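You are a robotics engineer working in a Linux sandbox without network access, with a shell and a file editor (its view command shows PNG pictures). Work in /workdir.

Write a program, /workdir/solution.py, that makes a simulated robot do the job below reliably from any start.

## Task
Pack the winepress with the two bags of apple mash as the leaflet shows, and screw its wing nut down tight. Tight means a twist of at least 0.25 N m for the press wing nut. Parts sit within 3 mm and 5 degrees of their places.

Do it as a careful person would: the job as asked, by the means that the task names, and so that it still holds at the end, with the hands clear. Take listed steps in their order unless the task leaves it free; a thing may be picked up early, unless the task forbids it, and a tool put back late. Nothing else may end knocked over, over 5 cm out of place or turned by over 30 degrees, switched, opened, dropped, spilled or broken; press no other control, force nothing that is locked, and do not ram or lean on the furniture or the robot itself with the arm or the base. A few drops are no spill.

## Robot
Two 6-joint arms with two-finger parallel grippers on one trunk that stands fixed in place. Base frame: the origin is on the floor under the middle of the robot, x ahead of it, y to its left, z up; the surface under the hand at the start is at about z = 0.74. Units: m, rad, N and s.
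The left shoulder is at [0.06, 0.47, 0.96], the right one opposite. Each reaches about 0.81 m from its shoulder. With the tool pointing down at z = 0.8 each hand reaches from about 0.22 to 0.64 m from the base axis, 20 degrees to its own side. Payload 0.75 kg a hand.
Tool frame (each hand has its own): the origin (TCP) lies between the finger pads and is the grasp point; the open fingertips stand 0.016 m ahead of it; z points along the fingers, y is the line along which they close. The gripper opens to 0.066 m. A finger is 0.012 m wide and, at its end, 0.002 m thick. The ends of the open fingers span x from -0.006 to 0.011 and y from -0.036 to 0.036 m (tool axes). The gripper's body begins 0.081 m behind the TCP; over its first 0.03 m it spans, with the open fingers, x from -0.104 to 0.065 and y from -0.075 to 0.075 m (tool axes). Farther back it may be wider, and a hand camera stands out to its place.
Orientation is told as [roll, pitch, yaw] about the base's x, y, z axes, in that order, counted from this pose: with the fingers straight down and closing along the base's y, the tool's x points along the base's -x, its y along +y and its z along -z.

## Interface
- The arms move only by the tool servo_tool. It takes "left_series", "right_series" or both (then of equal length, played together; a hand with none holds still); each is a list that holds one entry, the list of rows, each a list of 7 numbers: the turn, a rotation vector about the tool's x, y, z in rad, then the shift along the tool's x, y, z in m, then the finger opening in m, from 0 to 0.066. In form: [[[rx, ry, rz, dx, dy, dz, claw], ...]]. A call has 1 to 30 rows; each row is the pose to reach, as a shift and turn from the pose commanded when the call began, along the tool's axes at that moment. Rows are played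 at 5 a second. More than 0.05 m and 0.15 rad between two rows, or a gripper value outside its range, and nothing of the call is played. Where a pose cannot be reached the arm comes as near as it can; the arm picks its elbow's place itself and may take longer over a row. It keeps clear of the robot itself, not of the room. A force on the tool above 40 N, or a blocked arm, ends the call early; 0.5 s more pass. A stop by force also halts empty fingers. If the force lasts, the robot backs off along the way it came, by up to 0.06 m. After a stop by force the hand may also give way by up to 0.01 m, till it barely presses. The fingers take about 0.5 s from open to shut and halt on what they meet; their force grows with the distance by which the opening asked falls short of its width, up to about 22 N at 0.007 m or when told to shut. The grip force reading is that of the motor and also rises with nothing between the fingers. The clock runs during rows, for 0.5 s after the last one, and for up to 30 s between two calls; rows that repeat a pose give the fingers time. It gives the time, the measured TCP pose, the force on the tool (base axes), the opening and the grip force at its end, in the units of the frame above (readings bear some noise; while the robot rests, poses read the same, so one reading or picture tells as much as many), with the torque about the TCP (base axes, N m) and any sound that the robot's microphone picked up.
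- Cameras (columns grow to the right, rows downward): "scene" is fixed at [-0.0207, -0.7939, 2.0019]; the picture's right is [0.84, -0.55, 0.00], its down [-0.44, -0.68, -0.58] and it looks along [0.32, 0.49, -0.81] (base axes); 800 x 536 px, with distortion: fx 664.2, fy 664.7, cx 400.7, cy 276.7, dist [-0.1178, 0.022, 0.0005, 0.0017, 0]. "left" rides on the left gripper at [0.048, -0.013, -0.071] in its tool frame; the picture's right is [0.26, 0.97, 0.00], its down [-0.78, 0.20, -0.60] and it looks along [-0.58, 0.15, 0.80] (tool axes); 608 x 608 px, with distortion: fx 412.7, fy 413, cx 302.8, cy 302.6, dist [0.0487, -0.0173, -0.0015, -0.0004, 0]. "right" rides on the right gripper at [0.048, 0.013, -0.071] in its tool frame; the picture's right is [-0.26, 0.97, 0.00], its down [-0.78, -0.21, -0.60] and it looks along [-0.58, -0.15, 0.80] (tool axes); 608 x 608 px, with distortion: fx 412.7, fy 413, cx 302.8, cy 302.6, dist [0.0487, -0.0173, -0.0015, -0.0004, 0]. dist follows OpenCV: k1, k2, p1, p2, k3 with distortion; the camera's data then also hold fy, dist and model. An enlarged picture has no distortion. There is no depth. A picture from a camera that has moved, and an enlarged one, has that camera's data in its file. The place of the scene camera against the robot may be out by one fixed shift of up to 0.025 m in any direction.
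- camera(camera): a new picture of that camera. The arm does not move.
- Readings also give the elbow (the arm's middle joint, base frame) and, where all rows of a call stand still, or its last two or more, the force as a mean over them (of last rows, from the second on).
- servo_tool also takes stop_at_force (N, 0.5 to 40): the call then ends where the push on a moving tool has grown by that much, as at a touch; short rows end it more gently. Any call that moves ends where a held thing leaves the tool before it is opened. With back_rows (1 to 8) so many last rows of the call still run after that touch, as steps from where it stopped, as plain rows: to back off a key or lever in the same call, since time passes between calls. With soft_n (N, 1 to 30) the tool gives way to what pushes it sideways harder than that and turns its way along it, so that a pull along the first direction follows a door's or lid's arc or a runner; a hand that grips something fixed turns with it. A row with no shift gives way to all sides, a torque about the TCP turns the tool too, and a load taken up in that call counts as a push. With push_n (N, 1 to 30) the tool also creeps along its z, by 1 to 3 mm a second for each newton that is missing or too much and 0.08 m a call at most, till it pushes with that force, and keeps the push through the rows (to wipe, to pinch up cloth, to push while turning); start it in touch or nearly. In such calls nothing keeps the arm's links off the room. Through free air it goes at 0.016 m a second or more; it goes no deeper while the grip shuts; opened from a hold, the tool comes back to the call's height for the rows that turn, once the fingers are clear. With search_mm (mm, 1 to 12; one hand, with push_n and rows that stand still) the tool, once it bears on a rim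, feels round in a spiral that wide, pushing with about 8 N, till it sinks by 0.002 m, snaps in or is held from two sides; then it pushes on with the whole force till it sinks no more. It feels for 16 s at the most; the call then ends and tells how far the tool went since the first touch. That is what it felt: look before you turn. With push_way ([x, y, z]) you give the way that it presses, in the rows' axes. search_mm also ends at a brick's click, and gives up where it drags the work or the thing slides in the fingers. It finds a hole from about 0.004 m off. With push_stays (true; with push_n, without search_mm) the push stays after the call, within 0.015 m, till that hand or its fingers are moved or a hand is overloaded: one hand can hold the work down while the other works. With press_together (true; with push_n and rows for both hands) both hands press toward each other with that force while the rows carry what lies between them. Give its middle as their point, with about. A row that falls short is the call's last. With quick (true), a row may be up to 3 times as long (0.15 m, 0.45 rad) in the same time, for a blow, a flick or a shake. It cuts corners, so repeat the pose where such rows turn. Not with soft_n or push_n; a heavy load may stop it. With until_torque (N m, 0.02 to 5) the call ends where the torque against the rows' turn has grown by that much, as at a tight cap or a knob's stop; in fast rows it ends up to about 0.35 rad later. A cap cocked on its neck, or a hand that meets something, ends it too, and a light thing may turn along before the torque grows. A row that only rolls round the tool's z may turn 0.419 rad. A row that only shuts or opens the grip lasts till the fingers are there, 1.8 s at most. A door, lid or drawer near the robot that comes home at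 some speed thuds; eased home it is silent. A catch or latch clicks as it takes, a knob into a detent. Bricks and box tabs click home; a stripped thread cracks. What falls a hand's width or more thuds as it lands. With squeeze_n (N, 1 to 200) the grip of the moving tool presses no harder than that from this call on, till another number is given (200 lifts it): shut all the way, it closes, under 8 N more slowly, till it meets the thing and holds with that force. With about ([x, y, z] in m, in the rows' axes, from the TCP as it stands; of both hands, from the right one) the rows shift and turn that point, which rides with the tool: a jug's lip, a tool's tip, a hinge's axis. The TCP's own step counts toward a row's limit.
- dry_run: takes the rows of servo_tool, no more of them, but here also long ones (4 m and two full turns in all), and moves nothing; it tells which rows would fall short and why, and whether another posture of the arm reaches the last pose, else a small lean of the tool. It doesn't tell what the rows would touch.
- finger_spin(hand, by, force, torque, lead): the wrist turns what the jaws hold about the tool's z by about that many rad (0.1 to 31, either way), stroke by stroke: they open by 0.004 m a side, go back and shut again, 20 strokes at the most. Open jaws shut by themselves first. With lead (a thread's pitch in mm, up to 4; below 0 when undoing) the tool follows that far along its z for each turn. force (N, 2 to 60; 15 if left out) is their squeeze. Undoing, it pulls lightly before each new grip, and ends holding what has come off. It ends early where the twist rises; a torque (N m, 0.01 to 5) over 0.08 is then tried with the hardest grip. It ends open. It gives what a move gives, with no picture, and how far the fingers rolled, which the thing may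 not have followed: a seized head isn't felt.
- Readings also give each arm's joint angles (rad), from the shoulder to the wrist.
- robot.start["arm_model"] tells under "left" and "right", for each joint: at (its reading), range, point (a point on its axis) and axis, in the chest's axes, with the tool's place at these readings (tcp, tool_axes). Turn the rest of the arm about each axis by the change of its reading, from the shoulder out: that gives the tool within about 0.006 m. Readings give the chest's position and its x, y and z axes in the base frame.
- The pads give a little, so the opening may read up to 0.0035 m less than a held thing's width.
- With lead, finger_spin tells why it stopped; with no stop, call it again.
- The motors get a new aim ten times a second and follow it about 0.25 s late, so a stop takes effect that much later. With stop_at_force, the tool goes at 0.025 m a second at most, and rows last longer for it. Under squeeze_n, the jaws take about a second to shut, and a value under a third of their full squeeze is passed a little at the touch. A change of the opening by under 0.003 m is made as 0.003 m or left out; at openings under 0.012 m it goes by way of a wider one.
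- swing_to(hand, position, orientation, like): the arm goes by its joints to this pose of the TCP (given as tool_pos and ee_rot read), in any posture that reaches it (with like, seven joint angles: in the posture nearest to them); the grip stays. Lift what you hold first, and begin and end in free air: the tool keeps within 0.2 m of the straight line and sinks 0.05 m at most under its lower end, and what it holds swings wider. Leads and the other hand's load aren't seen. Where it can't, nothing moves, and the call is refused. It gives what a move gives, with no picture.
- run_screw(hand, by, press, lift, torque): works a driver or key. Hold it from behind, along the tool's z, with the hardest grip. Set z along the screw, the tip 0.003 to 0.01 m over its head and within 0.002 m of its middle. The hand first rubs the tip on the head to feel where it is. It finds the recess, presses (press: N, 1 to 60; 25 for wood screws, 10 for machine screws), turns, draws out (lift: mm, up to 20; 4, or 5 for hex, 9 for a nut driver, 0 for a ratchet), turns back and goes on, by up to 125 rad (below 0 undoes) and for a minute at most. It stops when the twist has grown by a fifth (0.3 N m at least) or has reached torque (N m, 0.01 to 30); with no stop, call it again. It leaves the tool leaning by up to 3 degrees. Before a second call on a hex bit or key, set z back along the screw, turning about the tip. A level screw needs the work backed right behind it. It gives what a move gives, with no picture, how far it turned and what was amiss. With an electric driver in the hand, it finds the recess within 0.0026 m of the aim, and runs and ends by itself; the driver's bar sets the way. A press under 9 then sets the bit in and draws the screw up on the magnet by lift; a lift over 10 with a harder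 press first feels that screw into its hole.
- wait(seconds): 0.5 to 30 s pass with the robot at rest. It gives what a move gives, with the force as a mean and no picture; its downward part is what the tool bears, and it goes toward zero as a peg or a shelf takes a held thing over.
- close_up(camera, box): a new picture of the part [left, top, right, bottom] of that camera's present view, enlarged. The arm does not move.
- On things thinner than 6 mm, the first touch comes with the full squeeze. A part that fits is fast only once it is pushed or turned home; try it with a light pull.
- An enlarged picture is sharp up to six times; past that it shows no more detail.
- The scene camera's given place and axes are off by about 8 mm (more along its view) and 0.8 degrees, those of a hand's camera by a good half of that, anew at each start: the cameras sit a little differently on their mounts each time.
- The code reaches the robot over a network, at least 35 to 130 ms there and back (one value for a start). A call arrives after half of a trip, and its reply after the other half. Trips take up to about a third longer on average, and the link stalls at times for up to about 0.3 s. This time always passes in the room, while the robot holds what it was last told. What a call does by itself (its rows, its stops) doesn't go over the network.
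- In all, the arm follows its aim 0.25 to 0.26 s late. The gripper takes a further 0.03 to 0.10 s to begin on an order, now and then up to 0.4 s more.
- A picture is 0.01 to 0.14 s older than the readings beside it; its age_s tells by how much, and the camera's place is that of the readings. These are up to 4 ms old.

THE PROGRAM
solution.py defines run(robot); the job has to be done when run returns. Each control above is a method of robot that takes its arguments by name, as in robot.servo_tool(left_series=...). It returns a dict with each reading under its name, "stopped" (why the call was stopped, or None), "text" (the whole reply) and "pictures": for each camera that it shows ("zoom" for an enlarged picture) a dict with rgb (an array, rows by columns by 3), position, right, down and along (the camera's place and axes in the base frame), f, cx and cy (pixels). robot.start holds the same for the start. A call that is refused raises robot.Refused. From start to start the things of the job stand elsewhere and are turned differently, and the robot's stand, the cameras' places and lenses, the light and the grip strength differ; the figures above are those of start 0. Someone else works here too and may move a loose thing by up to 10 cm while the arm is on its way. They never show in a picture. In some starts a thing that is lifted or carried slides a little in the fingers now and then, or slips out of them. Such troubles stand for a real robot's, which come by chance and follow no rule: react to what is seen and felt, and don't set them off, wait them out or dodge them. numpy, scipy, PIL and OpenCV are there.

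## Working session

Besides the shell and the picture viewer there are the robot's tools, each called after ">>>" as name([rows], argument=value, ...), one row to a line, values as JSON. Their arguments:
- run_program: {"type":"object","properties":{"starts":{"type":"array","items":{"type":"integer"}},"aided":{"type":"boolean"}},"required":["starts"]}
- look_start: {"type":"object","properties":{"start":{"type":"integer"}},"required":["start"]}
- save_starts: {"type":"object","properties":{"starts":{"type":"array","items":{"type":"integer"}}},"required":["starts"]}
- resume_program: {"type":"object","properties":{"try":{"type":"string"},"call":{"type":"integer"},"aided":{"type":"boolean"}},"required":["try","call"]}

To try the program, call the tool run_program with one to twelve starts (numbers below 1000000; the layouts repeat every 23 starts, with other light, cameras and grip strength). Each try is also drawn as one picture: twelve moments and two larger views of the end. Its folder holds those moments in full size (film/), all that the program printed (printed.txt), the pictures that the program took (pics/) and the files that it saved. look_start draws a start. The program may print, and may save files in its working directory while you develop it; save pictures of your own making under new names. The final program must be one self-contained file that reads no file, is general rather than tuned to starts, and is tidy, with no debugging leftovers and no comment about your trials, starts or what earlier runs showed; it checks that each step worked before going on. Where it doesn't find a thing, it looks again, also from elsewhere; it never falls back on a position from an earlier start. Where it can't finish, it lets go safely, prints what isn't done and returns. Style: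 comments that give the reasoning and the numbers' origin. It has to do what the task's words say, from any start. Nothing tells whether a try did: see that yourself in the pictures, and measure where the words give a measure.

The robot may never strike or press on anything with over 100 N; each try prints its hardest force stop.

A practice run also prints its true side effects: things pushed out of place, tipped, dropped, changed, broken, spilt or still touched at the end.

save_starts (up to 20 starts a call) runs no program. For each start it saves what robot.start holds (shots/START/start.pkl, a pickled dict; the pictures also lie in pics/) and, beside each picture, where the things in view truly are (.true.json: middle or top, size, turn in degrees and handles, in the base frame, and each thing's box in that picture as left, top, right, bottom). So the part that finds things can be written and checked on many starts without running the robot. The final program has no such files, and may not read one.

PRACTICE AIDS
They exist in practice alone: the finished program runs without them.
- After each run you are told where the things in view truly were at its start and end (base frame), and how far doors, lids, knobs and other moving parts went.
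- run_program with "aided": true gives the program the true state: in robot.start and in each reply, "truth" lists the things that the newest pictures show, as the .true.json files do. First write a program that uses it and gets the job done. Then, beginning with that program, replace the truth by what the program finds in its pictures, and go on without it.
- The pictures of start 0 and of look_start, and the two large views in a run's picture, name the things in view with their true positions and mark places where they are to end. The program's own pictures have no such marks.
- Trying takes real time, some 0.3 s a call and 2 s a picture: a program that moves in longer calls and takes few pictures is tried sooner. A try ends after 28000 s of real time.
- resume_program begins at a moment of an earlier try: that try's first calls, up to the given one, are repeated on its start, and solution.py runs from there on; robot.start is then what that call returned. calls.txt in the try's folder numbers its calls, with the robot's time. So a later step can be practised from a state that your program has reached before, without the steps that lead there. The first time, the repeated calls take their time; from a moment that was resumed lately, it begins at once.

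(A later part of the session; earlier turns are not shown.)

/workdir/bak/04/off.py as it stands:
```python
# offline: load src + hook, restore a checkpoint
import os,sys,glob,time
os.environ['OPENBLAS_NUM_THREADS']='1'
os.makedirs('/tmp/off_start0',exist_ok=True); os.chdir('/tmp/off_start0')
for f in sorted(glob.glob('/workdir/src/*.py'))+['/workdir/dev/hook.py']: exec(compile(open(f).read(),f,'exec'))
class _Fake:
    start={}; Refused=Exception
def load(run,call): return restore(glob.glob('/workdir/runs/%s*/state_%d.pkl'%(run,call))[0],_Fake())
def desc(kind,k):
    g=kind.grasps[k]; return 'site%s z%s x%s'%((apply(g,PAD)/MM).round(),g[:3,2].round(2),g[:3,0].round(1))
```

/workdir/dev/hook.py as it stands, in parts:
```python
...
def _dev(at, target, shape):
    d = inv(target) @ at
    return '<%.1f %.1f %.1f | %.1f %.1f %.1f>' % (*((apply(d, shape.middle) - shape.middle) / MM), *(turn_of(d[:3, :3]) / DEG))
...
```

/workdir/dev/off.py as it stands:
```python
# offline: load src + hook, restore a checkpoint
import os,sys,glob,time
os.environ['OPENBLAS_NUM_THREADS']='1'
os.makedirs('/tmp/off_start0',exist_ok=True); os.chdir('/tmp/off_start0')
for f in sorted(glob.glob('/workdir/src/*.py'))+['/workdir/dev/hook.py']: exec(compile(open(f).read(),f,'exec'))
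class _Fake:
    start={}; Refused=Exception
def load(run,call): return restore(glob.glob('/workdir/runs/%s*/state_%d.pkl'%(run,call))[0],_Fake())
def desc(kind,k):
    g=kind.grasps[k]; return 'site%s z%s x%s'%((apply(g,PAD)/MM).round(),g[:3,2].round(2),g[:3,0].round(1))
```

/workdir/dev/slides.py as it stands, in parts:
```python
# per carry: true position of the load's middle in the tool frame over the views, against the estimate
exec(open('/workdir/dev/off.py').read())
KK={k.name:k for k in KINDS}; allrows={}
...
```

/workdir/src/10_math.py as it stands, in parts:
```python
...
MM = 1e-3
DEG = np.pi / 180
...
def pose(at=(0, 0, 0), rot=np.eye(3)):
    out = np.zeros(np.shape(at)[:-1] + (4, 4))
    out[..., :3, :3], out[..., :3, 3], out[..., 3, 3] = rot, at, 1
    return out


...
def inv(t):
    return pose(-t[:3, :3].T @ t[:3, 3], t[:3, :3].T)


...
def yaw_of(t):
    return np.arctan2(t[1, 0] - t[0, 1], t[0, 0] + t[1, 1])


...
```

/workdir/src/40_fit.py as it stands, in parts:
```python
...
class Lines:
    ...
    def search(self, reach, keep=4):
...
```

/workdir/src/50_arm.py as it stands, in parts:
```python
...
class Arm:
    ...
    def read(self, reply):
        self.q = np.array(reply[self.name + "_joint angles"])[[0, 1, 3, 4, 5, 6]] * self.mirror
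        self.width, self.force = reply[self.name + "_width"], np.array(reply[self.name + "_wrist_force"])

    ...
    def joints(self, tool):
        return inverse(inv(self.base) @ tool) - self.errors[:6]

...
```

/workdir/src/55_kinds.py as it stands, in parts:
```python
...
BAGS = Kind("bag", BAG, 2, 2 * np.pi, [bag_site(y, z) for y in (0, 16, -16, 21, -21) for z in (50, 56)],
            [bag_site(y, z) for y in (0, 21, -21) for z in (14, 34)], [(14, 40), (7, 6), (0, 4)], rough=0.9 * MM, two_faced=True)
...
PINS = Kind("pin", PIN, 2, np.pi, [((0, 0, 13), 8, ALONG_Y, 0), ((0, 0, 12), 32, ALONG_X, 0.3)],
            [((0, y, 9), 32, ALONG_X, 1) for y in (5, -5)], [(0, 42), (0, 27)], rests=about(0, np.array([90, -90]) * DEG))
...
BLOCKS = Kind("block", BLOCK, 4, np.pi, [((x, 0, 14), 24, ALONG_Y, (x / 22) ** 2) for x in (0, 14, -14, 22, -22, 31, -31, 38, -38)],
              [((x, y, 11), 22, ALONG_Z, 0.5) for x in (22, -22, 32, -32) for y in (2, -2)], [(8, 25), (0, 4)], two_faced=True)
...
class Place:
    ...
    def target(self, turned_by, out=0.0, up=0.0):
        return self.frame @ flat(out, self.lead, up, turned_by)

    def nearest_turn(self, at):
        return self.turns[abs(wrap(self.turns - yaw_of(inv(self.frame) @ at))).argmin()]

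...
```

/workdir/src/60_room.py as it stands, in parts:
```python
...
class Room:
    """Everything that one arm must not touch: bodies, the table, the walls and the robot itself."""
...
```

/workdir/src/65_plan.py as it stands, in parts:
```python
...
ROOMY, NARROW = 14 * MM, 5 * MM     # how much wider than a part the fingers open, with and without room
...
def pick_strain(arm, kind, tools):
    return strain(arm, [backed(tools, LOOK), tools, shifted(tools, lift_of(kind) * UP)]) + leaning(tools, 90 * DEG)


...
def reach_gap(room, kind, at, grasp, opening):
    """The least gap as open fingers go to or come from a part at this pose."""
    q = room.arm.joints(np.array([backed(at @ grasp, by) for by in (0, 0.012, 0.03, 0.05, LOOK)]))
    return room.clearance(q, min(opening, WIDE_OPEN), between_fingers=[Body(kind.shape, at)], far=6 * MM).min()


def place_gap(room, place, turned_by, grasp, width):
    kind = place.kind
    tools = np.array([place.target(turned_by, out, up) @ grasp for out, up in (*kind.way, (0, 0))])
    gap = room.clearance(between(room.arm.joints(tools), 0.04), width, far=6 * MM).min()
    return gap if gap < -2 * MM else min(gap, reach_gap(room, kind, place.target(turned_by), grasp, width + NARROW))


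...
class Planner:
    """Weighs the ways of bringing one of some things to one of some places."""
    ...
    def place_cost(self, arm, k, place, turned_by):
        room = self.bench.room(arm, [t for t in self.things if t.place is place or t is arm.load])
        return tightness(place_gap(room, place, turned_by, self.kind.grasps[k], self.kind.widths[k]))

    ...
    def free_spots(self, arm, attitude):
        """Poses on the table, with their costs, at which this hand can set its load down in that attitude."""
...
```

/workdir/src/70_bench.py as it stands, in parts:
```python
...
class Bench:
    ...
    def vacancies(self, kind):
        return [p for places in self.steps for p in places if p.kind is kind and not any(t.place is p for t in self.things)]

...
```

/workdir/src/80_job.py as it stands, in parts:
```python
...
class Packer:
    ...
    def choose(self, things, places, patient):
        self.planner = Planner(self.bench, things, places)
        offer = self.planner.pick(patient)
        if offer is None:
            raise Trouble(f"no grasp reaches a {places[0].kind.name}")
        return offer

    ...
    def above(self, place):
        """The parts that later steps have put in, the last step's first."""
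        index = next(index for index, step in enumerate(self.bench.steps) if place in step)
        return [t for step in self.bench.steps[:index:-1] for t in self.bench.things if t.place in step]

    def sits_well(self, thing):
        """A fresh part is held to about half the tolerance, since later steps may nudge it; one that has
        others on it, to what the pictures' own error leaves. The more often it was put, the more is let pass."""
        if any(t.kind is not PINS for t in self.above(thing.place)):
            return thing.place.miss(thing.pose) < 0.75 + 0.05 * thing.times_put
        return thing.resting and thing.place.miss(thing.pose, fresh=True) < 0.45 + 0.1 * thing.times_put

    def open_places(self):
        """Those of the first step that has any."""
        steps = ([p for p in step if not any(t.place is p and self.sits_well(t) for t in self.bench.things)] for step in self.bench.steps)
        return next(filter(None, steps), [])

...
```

```bash
cd /workdir && sed -n '436,453p' runs/024_start108/log.txt | cut -c1-160; cat > /tmp/a.py <<'E'
exec(open('/workdir/dev/off.py').read())
P=load('024_start108',1310); b=P.bench
print(' '.join('%s%s%s'%(t.kind.name[:3],'' if P.sits_well(t) else '!',_dev(t.pose,t.place.target(t.place.nearest_turn(t.pose)),t.shape).replace('0.0 ','0 ')) for t in b.things if t.place and (t.kind is BAGS or not P.sits_well(t))))
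places=P.open_places(); thing=P.above(places[0])[0]
arm,k,_=P.choose([thing],[thing.place],True); print(arm.name,desc(BLOCKS,k))
arm.load=thing; arm.grip=inv(BLOCKS.grasps[k]); arm.width=.0227
poses,c=P.planner.free_spots(arm,np.eye(3)); print(len(poses))
room=b.room(arm)
print([round(reach_gap(room,BLOCKS,poses[n],inv(arm.grip),arm.width+ROOMY)/MM,1) for n in np.argsort(c)[::7][:20]])
P=load('024_start108',527); b=P.bench
places=P.open_places(); things=[t for t in b.things if t.kind is PINS and not t.place]
arm,k,thing=P.choose(things,places,False); print(arm.name,desc(PINS,k))
pl=P.planner
for cost,a,kk,place,tb in sorted(pl.endings,key=lambda e:e[0])[:400]:
    if a is arm and kk==k: print(cost,tb,place_gap(b.room(arm,[thing]),place,tb,PINS.grasps[k],PINS.widths[k])/MM, arm.joints(np.array([place.target(tb,0,u)@PINS.grasps[k] for u in (0.042,0)])))
print([(round(cost,1),a.name,desc(PINS,kk),round(pl.place_cost(a,kk,place,tb),1),round(pick_strain(a,PINS,thing.pose@PINS.grasps[kk:kk+1])[0],1)) for cost,a,kk,place,tb in sorted(pl.endings,key=lambda e:e[0])[:14]])
E
python3 /tmp/a.py
```

```text
[1287 1969]  guided <-1.0 -0.6 -0.5 | 0.1 0.2 -0.3> true <-1.2 -0.0 0.0 | -1.0>tilt1
[1290 1971]   load f874 True 0.94 slid <-0.4 -0.3 0.1 | -0.7 -0.0 -0.2> err (-0.2 0.3 -0.4 | 0.1 t0.2) f873 661 0.76 fix [ 0.4 -0.3 -1. ] 0.14 w 22.7 F [-0.1  0
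[1290 1971]  pressed <0.0 0.7 2.6 | 0.0 -0.2 0.1> true <-0.2 1.0 3.0 | 0.0>tilt1
[1290 1971]  centred <0.0 0.7 2.6 | 0.0 -0.2 0.1> true <-0.2 1.0 3.0 | 0.0>tilt1
[1297 1978] PUT f878 block True 329 0.95 <0.0 1.1 -0.0 | -0.0 -0.0 -0.1> TRUE <-0.2 1.0 0.0 | 0.0> real 1280
[1297 1978] checkpoint 1297
[1310 2014] EXAMINE [ 0.51 -0.04  0.87] 3
[1310 2014] PUT f882 block True 153 0.92 <0.0 -0.2 0.0 | -0.0 0.0 0.6> TRUE <-0.0 -0.0 0.0 | 0.0> real 1292
[1310 2014] PUT f884 board True 176 0.80 <-0.2 -0.3 0.0 | 0.0 -0.0 -0.4> TRUE <-0.5 -1.0 0.0 | 0.0> real 1293
[1310 2014] PUT f886 block True 221 0.98 <-0.1 1.0 -0.0 | -0.0 -0.0 -0.0> TRUE <-0.2 1.0 0.0 | 0.0> real 1294
[1310 2014] PUT f888 block True 289 0.96 <0.0 0.2 0.0 | -0.0 0.0 -0.3> TRUE <0.2 -0.0 0.0 | 0.0> real 1295
[1310 2014] PUT f890 basket half True 905 0.79 <-0.8 0.7 0.0 | -0.0 -0.0 -0.2> TRUE <-1.5 1.0 0.0 | 0.0> real 1296
[1310 2014] PUT f892 pin True 56 0.73 <-0.6 0.5 -0.0 | -0.0 -0.0 1.9> TRUE <0.0 0.5 -0.0 | 2.0> real 1297
[1310 2014] PUT f894 basket half True 399 0.68 <1.4 -0.8 -0.0 | 0.0 0.0 -0.6> TRUE <1.5 -1.0 0.0 | -1.0> real 1300
[1310 2014] PUT f896 pin True 149 0.85 <-1.7 0.9 0.0 | -0.0 0.0 -0.2> TRUE <-2.0 0.5 -0.0 | 0.0> real 1301
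[1310 2014] CHECKED
[1310 2014] checkpoint 1310
[1311 2014] PICK block left [ 0.53 -0.04  0.93] site [14.  0. 14.] lean 52 
bag<-0.8 1.0 0 | -0 -0 -0.4> blo!<-2.5 -0.5 0.1 | 0 -0 0.0> bag<-1.2 -0.8 0.1 | -0 -0 0.4>
left site[14.  0. 14.] z[-0.79  0.   -0.62] x[-0.6  0.   0.8]
4117
[np.float64(-21.0), np.float64(-21.0), np.float64(-25.4), np.float64(-25.7), np.float64(-60.8), np.float64(-21.4), np.float64(-21.0), np.float64(-60.8), np.float64(-21.0), np.float64(-21.0), np.float64(-21.0), np.float64(-21.0), np.float64(-21.0), np.float64(-23.4), np.float64(-60.8), np.float64(-21.0), np.float64(-21.0), np.float64(-60.8), np.float64(-21.0), np.float64(-21.0)]
right site[ 0.  0. 12.] z[-0.   -0.59 -0.81] x[-0.   0.8 -0.6]
[(np.float64(0.3), 'left', 'site[ 0.  0. 13.] z[-0.47  0.   -0.88] x[-0.9  0.   0.5]', np.int64(0), np.float64(inf)), (np.float64(0.3), 'left', 'site[ 0.  0. 13.] z[ 0.47  0.   -0.88] x[0.9 0.  0.5]', np.int64(0), np.float64(inf)), (np.float64(0.4), 'left', 'site[ 0.  0. 13.] z[-0.34  0.   -0.94] x[-0.9  0.   0.3]', np.int64(0), np.float64(inf)), (np.float64(0.4), 'left', 'site[ 0.  0. 13.] z[ 0.34  0.   -0.94] x[0.9 0.  0.3]', np.int64(0), np.float64(inf)), (np.float64(0.4), 'left', 'site[ 0.  0. 13.] z[-0.47  0.   -0.88] x[ 0.9  0.  -0.5]', np.int64(0), np.float64(inf)), (np.float64(0.4), 'left', 'site[ 0.  0. 13.] z[ 0.47  0.   -0.88] x[-0.9  0.  -0.5]', np.int64(0), np.float64(inf)), (np.float64(0.5), 'left', 'site[ 0.  0. 13.] z[-0.34  0.   -0.94] x[ 0.9  0.  -0.3]', np.int64(0), np.float64(inf)), (np.float64(0.5), 'left', 'site[ 0.  0. 13.] z[ 0.34  0.   -0.94] x[-0.9  0.  -0.3]', np.int64(0), np.float64(inf)), (np.float64(0.6), 'left', 'site[ 0.  0. 13.] z[-0.59  0.   -0.81] x[-0.8  0.   0.6]', np.float64(0.0), np.float64(inf)), (np.float64(0.6), 'left',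 'site[ 0.  0. 13.] z[ 0.59  0.   -0.81] x[0.8 0.  0.6]', np.float64(0.0), np.float64(inf)), (np.float64(0.7), 'left', 'site[ 0.  0. 12.] z[ 0.    0.47 -0.88] x[-0.   0.9  0.5]', np.float64(0.1), np.float64(inf)), (np.float64(0.7), 'left', 'site[ 0.  0. 12.] z[-0.   -0.47 -0.88] x[-0.  -0.9  0.5]', np.float64(0.1), np.float64(inf)), (np.float64(0.7), 'left', 'site[ 0.  0. 12.] z[ 0.    0.47 -0.88] x[-0.  -0.9 -0.5]', np.float64(0.1), np.float64(inf)), (np.float64(0.7), 'left', 'site[ 0.  0. 12.] z[-0.   -0.47 -0.88] x[-0.   0.9 -0.5]', np.float64(0.1), np.float64(inf))]
```

```bash
cd /workdir && sed -n '345,389p' runs/024_start106/log.txt | grep -v "^\[[0-9 ]*\] PUT.*True.*real" | cut -c1-170; ls runs/024_start106/state* | tail -60 | sed 's/.*state_//' | sort -n | tr '\n' ' ' | cut -c1-400
```

```text
[1076 1546] CHECKED
[1076 1546] checkpoint 1076
[1077 1546] PICK pin right [ 0.47 -0.21  0.74] site [ 0. -5.  9.] lean 11 
[1080 1555]   locate f514 pin 90 0.90 err (0.3 -1.0 -0.4 | -13.0 t86.7)
[1086 1561]   locate f515 pin 198 0.90 err (0.2 -0.5 -1.4 | -13.1 t87.2)
[1089 1564]   locate f516 pin 305 0.91 err (0.2 -0.7 -0.9 | -13.2 t87.2)
[1092 1568]   load f517 True 0.95 slid <-0.3 -0.6 -0.7 | -0.5 1.2 -0.2> err (0.9 -0.8 -1.5 | 29.3 t87.1) f505 435 0.93 fix [0.3 0.5 0.5] 0.10 w 30.9 F [ 1.2 -0.1 -1.8]
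[1096 1584]   load f518 True 0.94 slid <-0.2 -0.6 -0.6 | 0.1 0.9 -0.1> err (-0.7 0.2 -0.2 | -21.4 t89.2)  w 30.9 F [-3.5 -1.6  0.7]
[1100 1591] LOSE pin [ 0.48 -0.21  0.75]
[1100 1591] SET DOWN True
[1100 1591] checkpoint 1100
[1113 1611] EXAMINE [ 0.49 -0.21  0.74] 3
[1113 1611] MADE OUT f552 pin [ 0.48 -0.21  0.74] up [ 0.01 -1.    0.04] err [-1. -1. -2.] tilt 90
[1113 1611] survey done; missing [] cpu 152
[1113 1611] PICK pin right [ 0.48 -0.21  0.74] site [ 0. -5.  9.] lean 4 
[1115 1618]   locate f553 pin 101 0.86 err (-0.9 1.0 -1.7 | -5.4 t91.6)
[1120 1623]   locate f554 pin 242 0.90 err (-1.0 -0.1 -1.7 | -5.2 t89.9)
[1126 1629]   locate f555 pin 400 0.94 err (-0.9 -0.2 -1.5 | -5.3 t90.3)
[1129 1633]   load f556 True 0.94 slid <0.4 -0.5 -0.5 | -1.5 -0.8 0.3> err (0.8 -0.1 -1.4 | -78.3 t91.7)  w 30.9 F [ 0.4  0.2 -2.1]
[1132 1643]   load f557 True 0.95 slid <0.0 2.3 -0.4 | 1.1 0.1 0.1> err (-0.0 -0.9 -1.0 | -2.1 t87.4)  w 30.9 F [ 4.   2.  -1.8]
[1136 1649] LOSE pin [ 0.48 -0.21  0.74]
[1136 1649] SET DOWN True
[1136 1649] checkpoint 1136
[1152 1688] EXAMINE [ 0.49 -0.22  0.74] 3
[1152 1688] MADE OUT f591 pin [ 0.48 -0.21  0.74] up [-0.01  1.    0.02] err [-1. -0. -0.] tilt 90
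[1152 1688] survey done; missing [] cpu 159
[1152 1688] PICK pin right [ 0.48 -0.21  0.74] site [0. 5. 9.] lean 29 
[1155 1698]   locate f592 pin 90 0.94 err (-0.1 0.7 -0.5 | -3.3 t88.3)
[1161 1705]   locate f593 pin 163 0.93 err (-0.2 1.4 -1.5 | -3.2 t88.9)
[1167 1711]   locate f594 pin 248 0.95 err (-0.4 2.1 -2.1 | -3.5 t89.1)
[1176 1721]   load f595 True 0.93 slid <0.0 1.3 1.0 | -0.3 0.2 -0.2> err (-0.3 0.9 -2.2 | 18.3 t88.4)  w 30.9 F [ 0.  -0.5 -1.8]
[1182 1748]   watch True [-62. 133. 122.]
[1184 1748]   load f597 True 0.86 slid <0.1 2.1 2.0 | 0.5 0.3 -0.3> err (0.0 0.0 0.7 | 0.7 t1.0) f596 943 0.91 fix [-0.1 -0.4 -0.4] 0.24 w 30.9 F [-0.5 -0.9  1.1]
[1187 1750]   load f599 True 0.88 slid <0.0 2.3 2.0 | 0.9 0.5 -0.4> err (-0.2 0.7 0.1 | 0.3 t1.1) f598 937 0.90 fix [0.1 0.3 0.4] 0.12 w 30.9 F [0.  0.4 1. ]
[1187 1750]  guided <-0.5 0.5 1.1 | 0.6 0.9 0.3> true <-0.3 -0.1 1.0 | 0.0>tilt1
[1194 1756]   load f601 True 0.86 slid <0.0 2.1 2.1 | 0.1 0.2 -0.8> err (0.2 -0.2 -0.3 | -0.7 t0.7) f600 1022 0.90 fix [0.6 0.2 0.2] 0.16 w 30.9 F [ 3.1  0.7 -1.7]
[1198 1759]   load f603 True 0.87 slid <0.0 2.1 2.2 | -0.0 0.1 -0.9> err (-0.1 -0.0 -0.4 | -0.1 t0.2) f602 1021 0.89 fix [ 0.8 -0.1  0.7] 0.23 w 30.9 F [-0.3  0.6 -2. ]
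[1198 1759]  guided <-0.3 -0.3 0.6 | -0.2 -0.0 -0.1> true <-0.2 -0.2 1.0 | 0.0>tilt1
[1206 1767]   load f605 True 0.90 slid <-0.1 2.3 2.1 | 0.7 0.4 -0.6> err (-0.0 0.3 0.4 | 0.5 t0.6) f604 1083 0.89 fix [ 0.3 -0.4 -0. ] 0.14 w 30.9 F [-2.5 -2.8  8.2]
[1206 1767]  pressed <-0.3 -0.9 2.4 | 0.0 0.6 0.5> true <-0.3 -1.2 2.0 | 0.0>tilt1
[1206 1767]  centred <-0.0 -0.2 2.4 | 0.0 0.6 0.5> true <0.0 -0.5 2.0 | 0.0>tilt1
[1213 1773] checkpoint 1213
[1214 1773] TROUBLE f609 no grasp reaches a pin
[1225 1793] survey done; missing [] cpu 166
57.pkl 116.pkl 180.pkl 190.pkl 260.pkl 377.pkl 387.pkl 441.pkl 496.pkl 508.pkl 608.pkl 657.pkl 668.pkl 698.pkl 745.pkl 793.pkl 827.pkl 863.pkl 895.pkl 905.pkl 971.pkl 1065.pkl 1076.pkl 1100.pkl 1136.pkl 1213.pkl 1225.pkl 1231.pkl 1237.pkl 1243.pkl 1249.pkl 1255.pkl 1261.pkl 1267.pkl 1273.pkl 1279.pkl 1285.pkl 1291.pkl 1297.pkl 1303.pkl 
```

```bash
cd /workdir && cat > /tmp/a.py <<'E'
exec(open('/workdir/dev/off.py').read())
for run,c in (('024_start106',1225),('024_start107',1540)):
    c=min((int(f.split('_')[-1][:-4]) for f in glob.glob('/workdir/runs/%s/state_*'%run)),key=lambda n:abs(n-c))
    P=load(run,c); b=P.bench
    print('press',b.press.pose[:3,3], yaw_of(b.press.pose)/DEG)
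    for thing in [t for t in b.things if t.kind is PINS and not t.place]:
        print(thing.middle,thing.pose[:3,:3].round(2).tolist())
        pl=Planner(b,[thing],b.vacancies(PINS))
        for arm in b.arms:
            s=pick_strain(arm,PINS,thing.pose@PINS.grasps)
            rows=[]
            for k in np.flatnonzero(s<np.inf):
                room=b.room(arm,[thing]); g=reach_gap(room,PINS,thing.pose,PINS.grasps[k],PINS.widths[k]+NARROW+2*MM)
                e=Room(arm,[],b.area); g0=reach_gap(e,PINS,thing.pose,PINS.grasps[k],PINS.widths[k]+NARROW+2*MM)
                rows.append((round(g/MM,1),round(g0/MM,1),round(s[k],1),desc(PINS,k)))
            print(arm.name,len(rows),*sorted(rows,reverse=True)[:3],sep='\n  ')
E
python3 /tmp/a.py | sed 's/np.float64//g'
```

```text
press [ 0.46 -0.06  0.74] 0.29066280184115195
[0.47 0.07 0.74] [[-0.29, 0.05, 0.95], [-0.96, -0.01, -0.29], [-0.01, -1.0, 0.05]]
left
  69
  ((-3.6), (1.9), (0.8), 'site[ 0. -5.  9.] z[0.   0.83 0.56] x[-0.  -0.6  0.8]')
  ((-3.7), (2.0), (0.4), 'site[ 0. -5.  9.] z[0.   0.9  0.44] x[-0.  -0.4  0.9]')
  ((-4.7), (2.1), (3.7), 'site[ 0. -5.  9.] z[0.   0.64 0.77] x[ 0.   0.8 -0.6]')
right
  0
press [ 0.42 -0.11  0.74] -0.29994803993350655
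[ 0.45 -0.23  0.75] [[-0.11, 0.52, 0.85], [0.99, 0.13, 0.05], [-0.09, 0.85, -0.52]]
left
  0
right
  102
  ((-9.2), (3.9), (0.6), 'site[0. 5. 9.] z[-0.   -0.95  0.31] x[0.  0.3 1. ]')
  ((-9.3), (-1.9), (0.6), 'site[ 0.  0. 12.] z[-0.   -0.95  0.31] x[0.  0.3 1. ]')
  ((-9.5), (-4.6), (0.5), 'site[ 0. -5.  9.] z[-0.   -0.95  0.31] x[-0.  -0.3 -1. ]')
[ 0.32 -0.17  0.75] [[1.0, 0.03, -0.01], [0.01, -0.02, 1.0], [0.03, -1.0, -0.02]]
left
  45
  ((-18.9), (-18.9), (6.3), 'site[ 0.  0. 12.] z[ 0.    0.47 -0.88] x[-0.   0.9  0.5]')
  ((-19.2), (-19.2), (1.8), 'site[ 0.  0. 17.] z[ 0.    0.56 -0.83] x[-1.  0.  0.]')
  ((-19.4), (-19.4), (2.2), 'site[ 0.  0. 17.] z[ 0.    0.56 -0.83] x[1. 0. 0.]')
right
  125
  ((-2.0), (2.8), (0.8), 'site[ 0. -5.  9.] z[0.   0.83 0.56] x[ 0.   0.6 -0.8]')
  ((-2.2), (3.0), (0.5), 'site[ 0. -5.  9.] z[0.   0.9  0.44] x[-0.  -0.4  0.9]')
  ((-2.7), (2.8), (0.6), 'site[ 0. -5.  9.] z[0.   0.83 0.56] x[-0.  -0.6  0.8]')
```

```bash
cd /workdir && cat > dev/stats.py <<'E'
import re,sys,glob,numpy as np,collections
S=collections.defaultdict(list)
for f in sorted(sum((glob.glob('/workdir/runs/%s*/log.txt'%p) for p in sys.argv[1:]),[])):
    last=None
    for l in open(f):
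        m=re.search(r'centred <(\S+) (\S+) (\S+) \| (\S+) (\S+) (\S+)> true <(\S+) (\S+) (\S+) \|\s+(\S+)>',l)
        if m: last=[float(x) for x in m.groups()]
        m=re.search(r'PUT f\d+ (.*?) True \d+ \S+ <(\S+) (\S+) (\S+) \| (\S+) (\S+) (\S+)> TRUE <(\S+) (\S+) (\S+) \|\s+(\S+)>',l)
        if m and last: S[m.group(1)].append(last+[float(x) for x in m.groups()[1:]]); last=None
np.set_printoptions(precision=1,suppress=True,linewidth=200)
for k,v in S.items():
    v=np.array(v); print(k,len(v))
    for name,c in (('centred est',[0,1,2,3,4,5]),('centred true',[6,7,8,9]),('put est',[10,11,15]),('put true',[16,17,19])): print('  ',name,v[:,c].mean(0),v[:,c].std(0))
E
python3 dev/stats.py 024 023 022; grep -c "SOUND" runs/0[12]*/log.txt | grep -v ":0" | tr '\n' ' '
```

```text
bag 14
   centred est [ 0.2  0.4  2.1 -0.2 -0.   0.1] [0.5 1.  1.5 1.  0.6 0.2]
   centred true [-0.4  0.6  1.8  0. ] [0.6 1.  1.5 0.4]
   put est [-0.6  0.2 -0.1] [0.7 1.1 0.4]
   put true [-0.9  0.6  0. ] [0.6 1.1 0.4]
basket half 21
   centred est [-0.  -0.1  1.8 -0.  -0.   0.1] [0.5 0.4 1.4 0.2 0.4 0.2]
   centred true [-0.2 -0.   1.1  0.1] [0.8 0.7 1.3 0.3]
   put est [-0.2  0.   0.1] [0.6 0.7 0.3]
   put true [-0.5  0.   0. ] [0.8 0.8 0.2]
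pin 18
   centred est [-0.1  0.   1.8  0.2 -0.8 -0. ] [0.3 0.3 1.3 0.3 2.2 0.4]
   centred true [-0.2  0.2  1.6  0.1] [0.5 0.7 1.4 0.7]
   put est [-0.1  0.1 -0. ] [0.5 0.6 0.9]
   put true [-0.2  0.3  0.2] [0.6 0.5 1.1]
board 12
   centred est [ 0.2 -0.1  2.3 -0.1 -0.1 -0. ] [0.5 0.4 1.8 0.4 0.5 0.2]
   centred true [ 0.1 -0.2  1.7  0. ] [0.6 0.4 1.6 0. ]
   put est [ 0.2  0.  -0. ] [0.6 0.4 0.1]
   put true [0.1 0.  0. ] [0.6 0.4 0. ]
block 18
   centred est [ 0.   0.   1.4 -0.2 -0.1 -0. ] [0.3 0.4 1.3 0.5 0.4 0.2]
   centred true [0.1 0.2 1.4 0. ] [0.6 0.5 1.5 0. ]
   put est [-0.   0.1 -0.1] [0.5 0.6 0.2]
   put true [0.2 0.1 0. ] [0.6 0.7 0. ]
runs/019_start3/log.txt:1 runs/019_start4/log.txt:1 runs/020_start16/log.txt:1 runs/020_start2310/log.txt:1 runs/021_start4601/log.txt:1 runs/021_start4604/log.txt:2 runs/021_start4607/log.txt:4 runs/021_start4613/log.txt:5 
```

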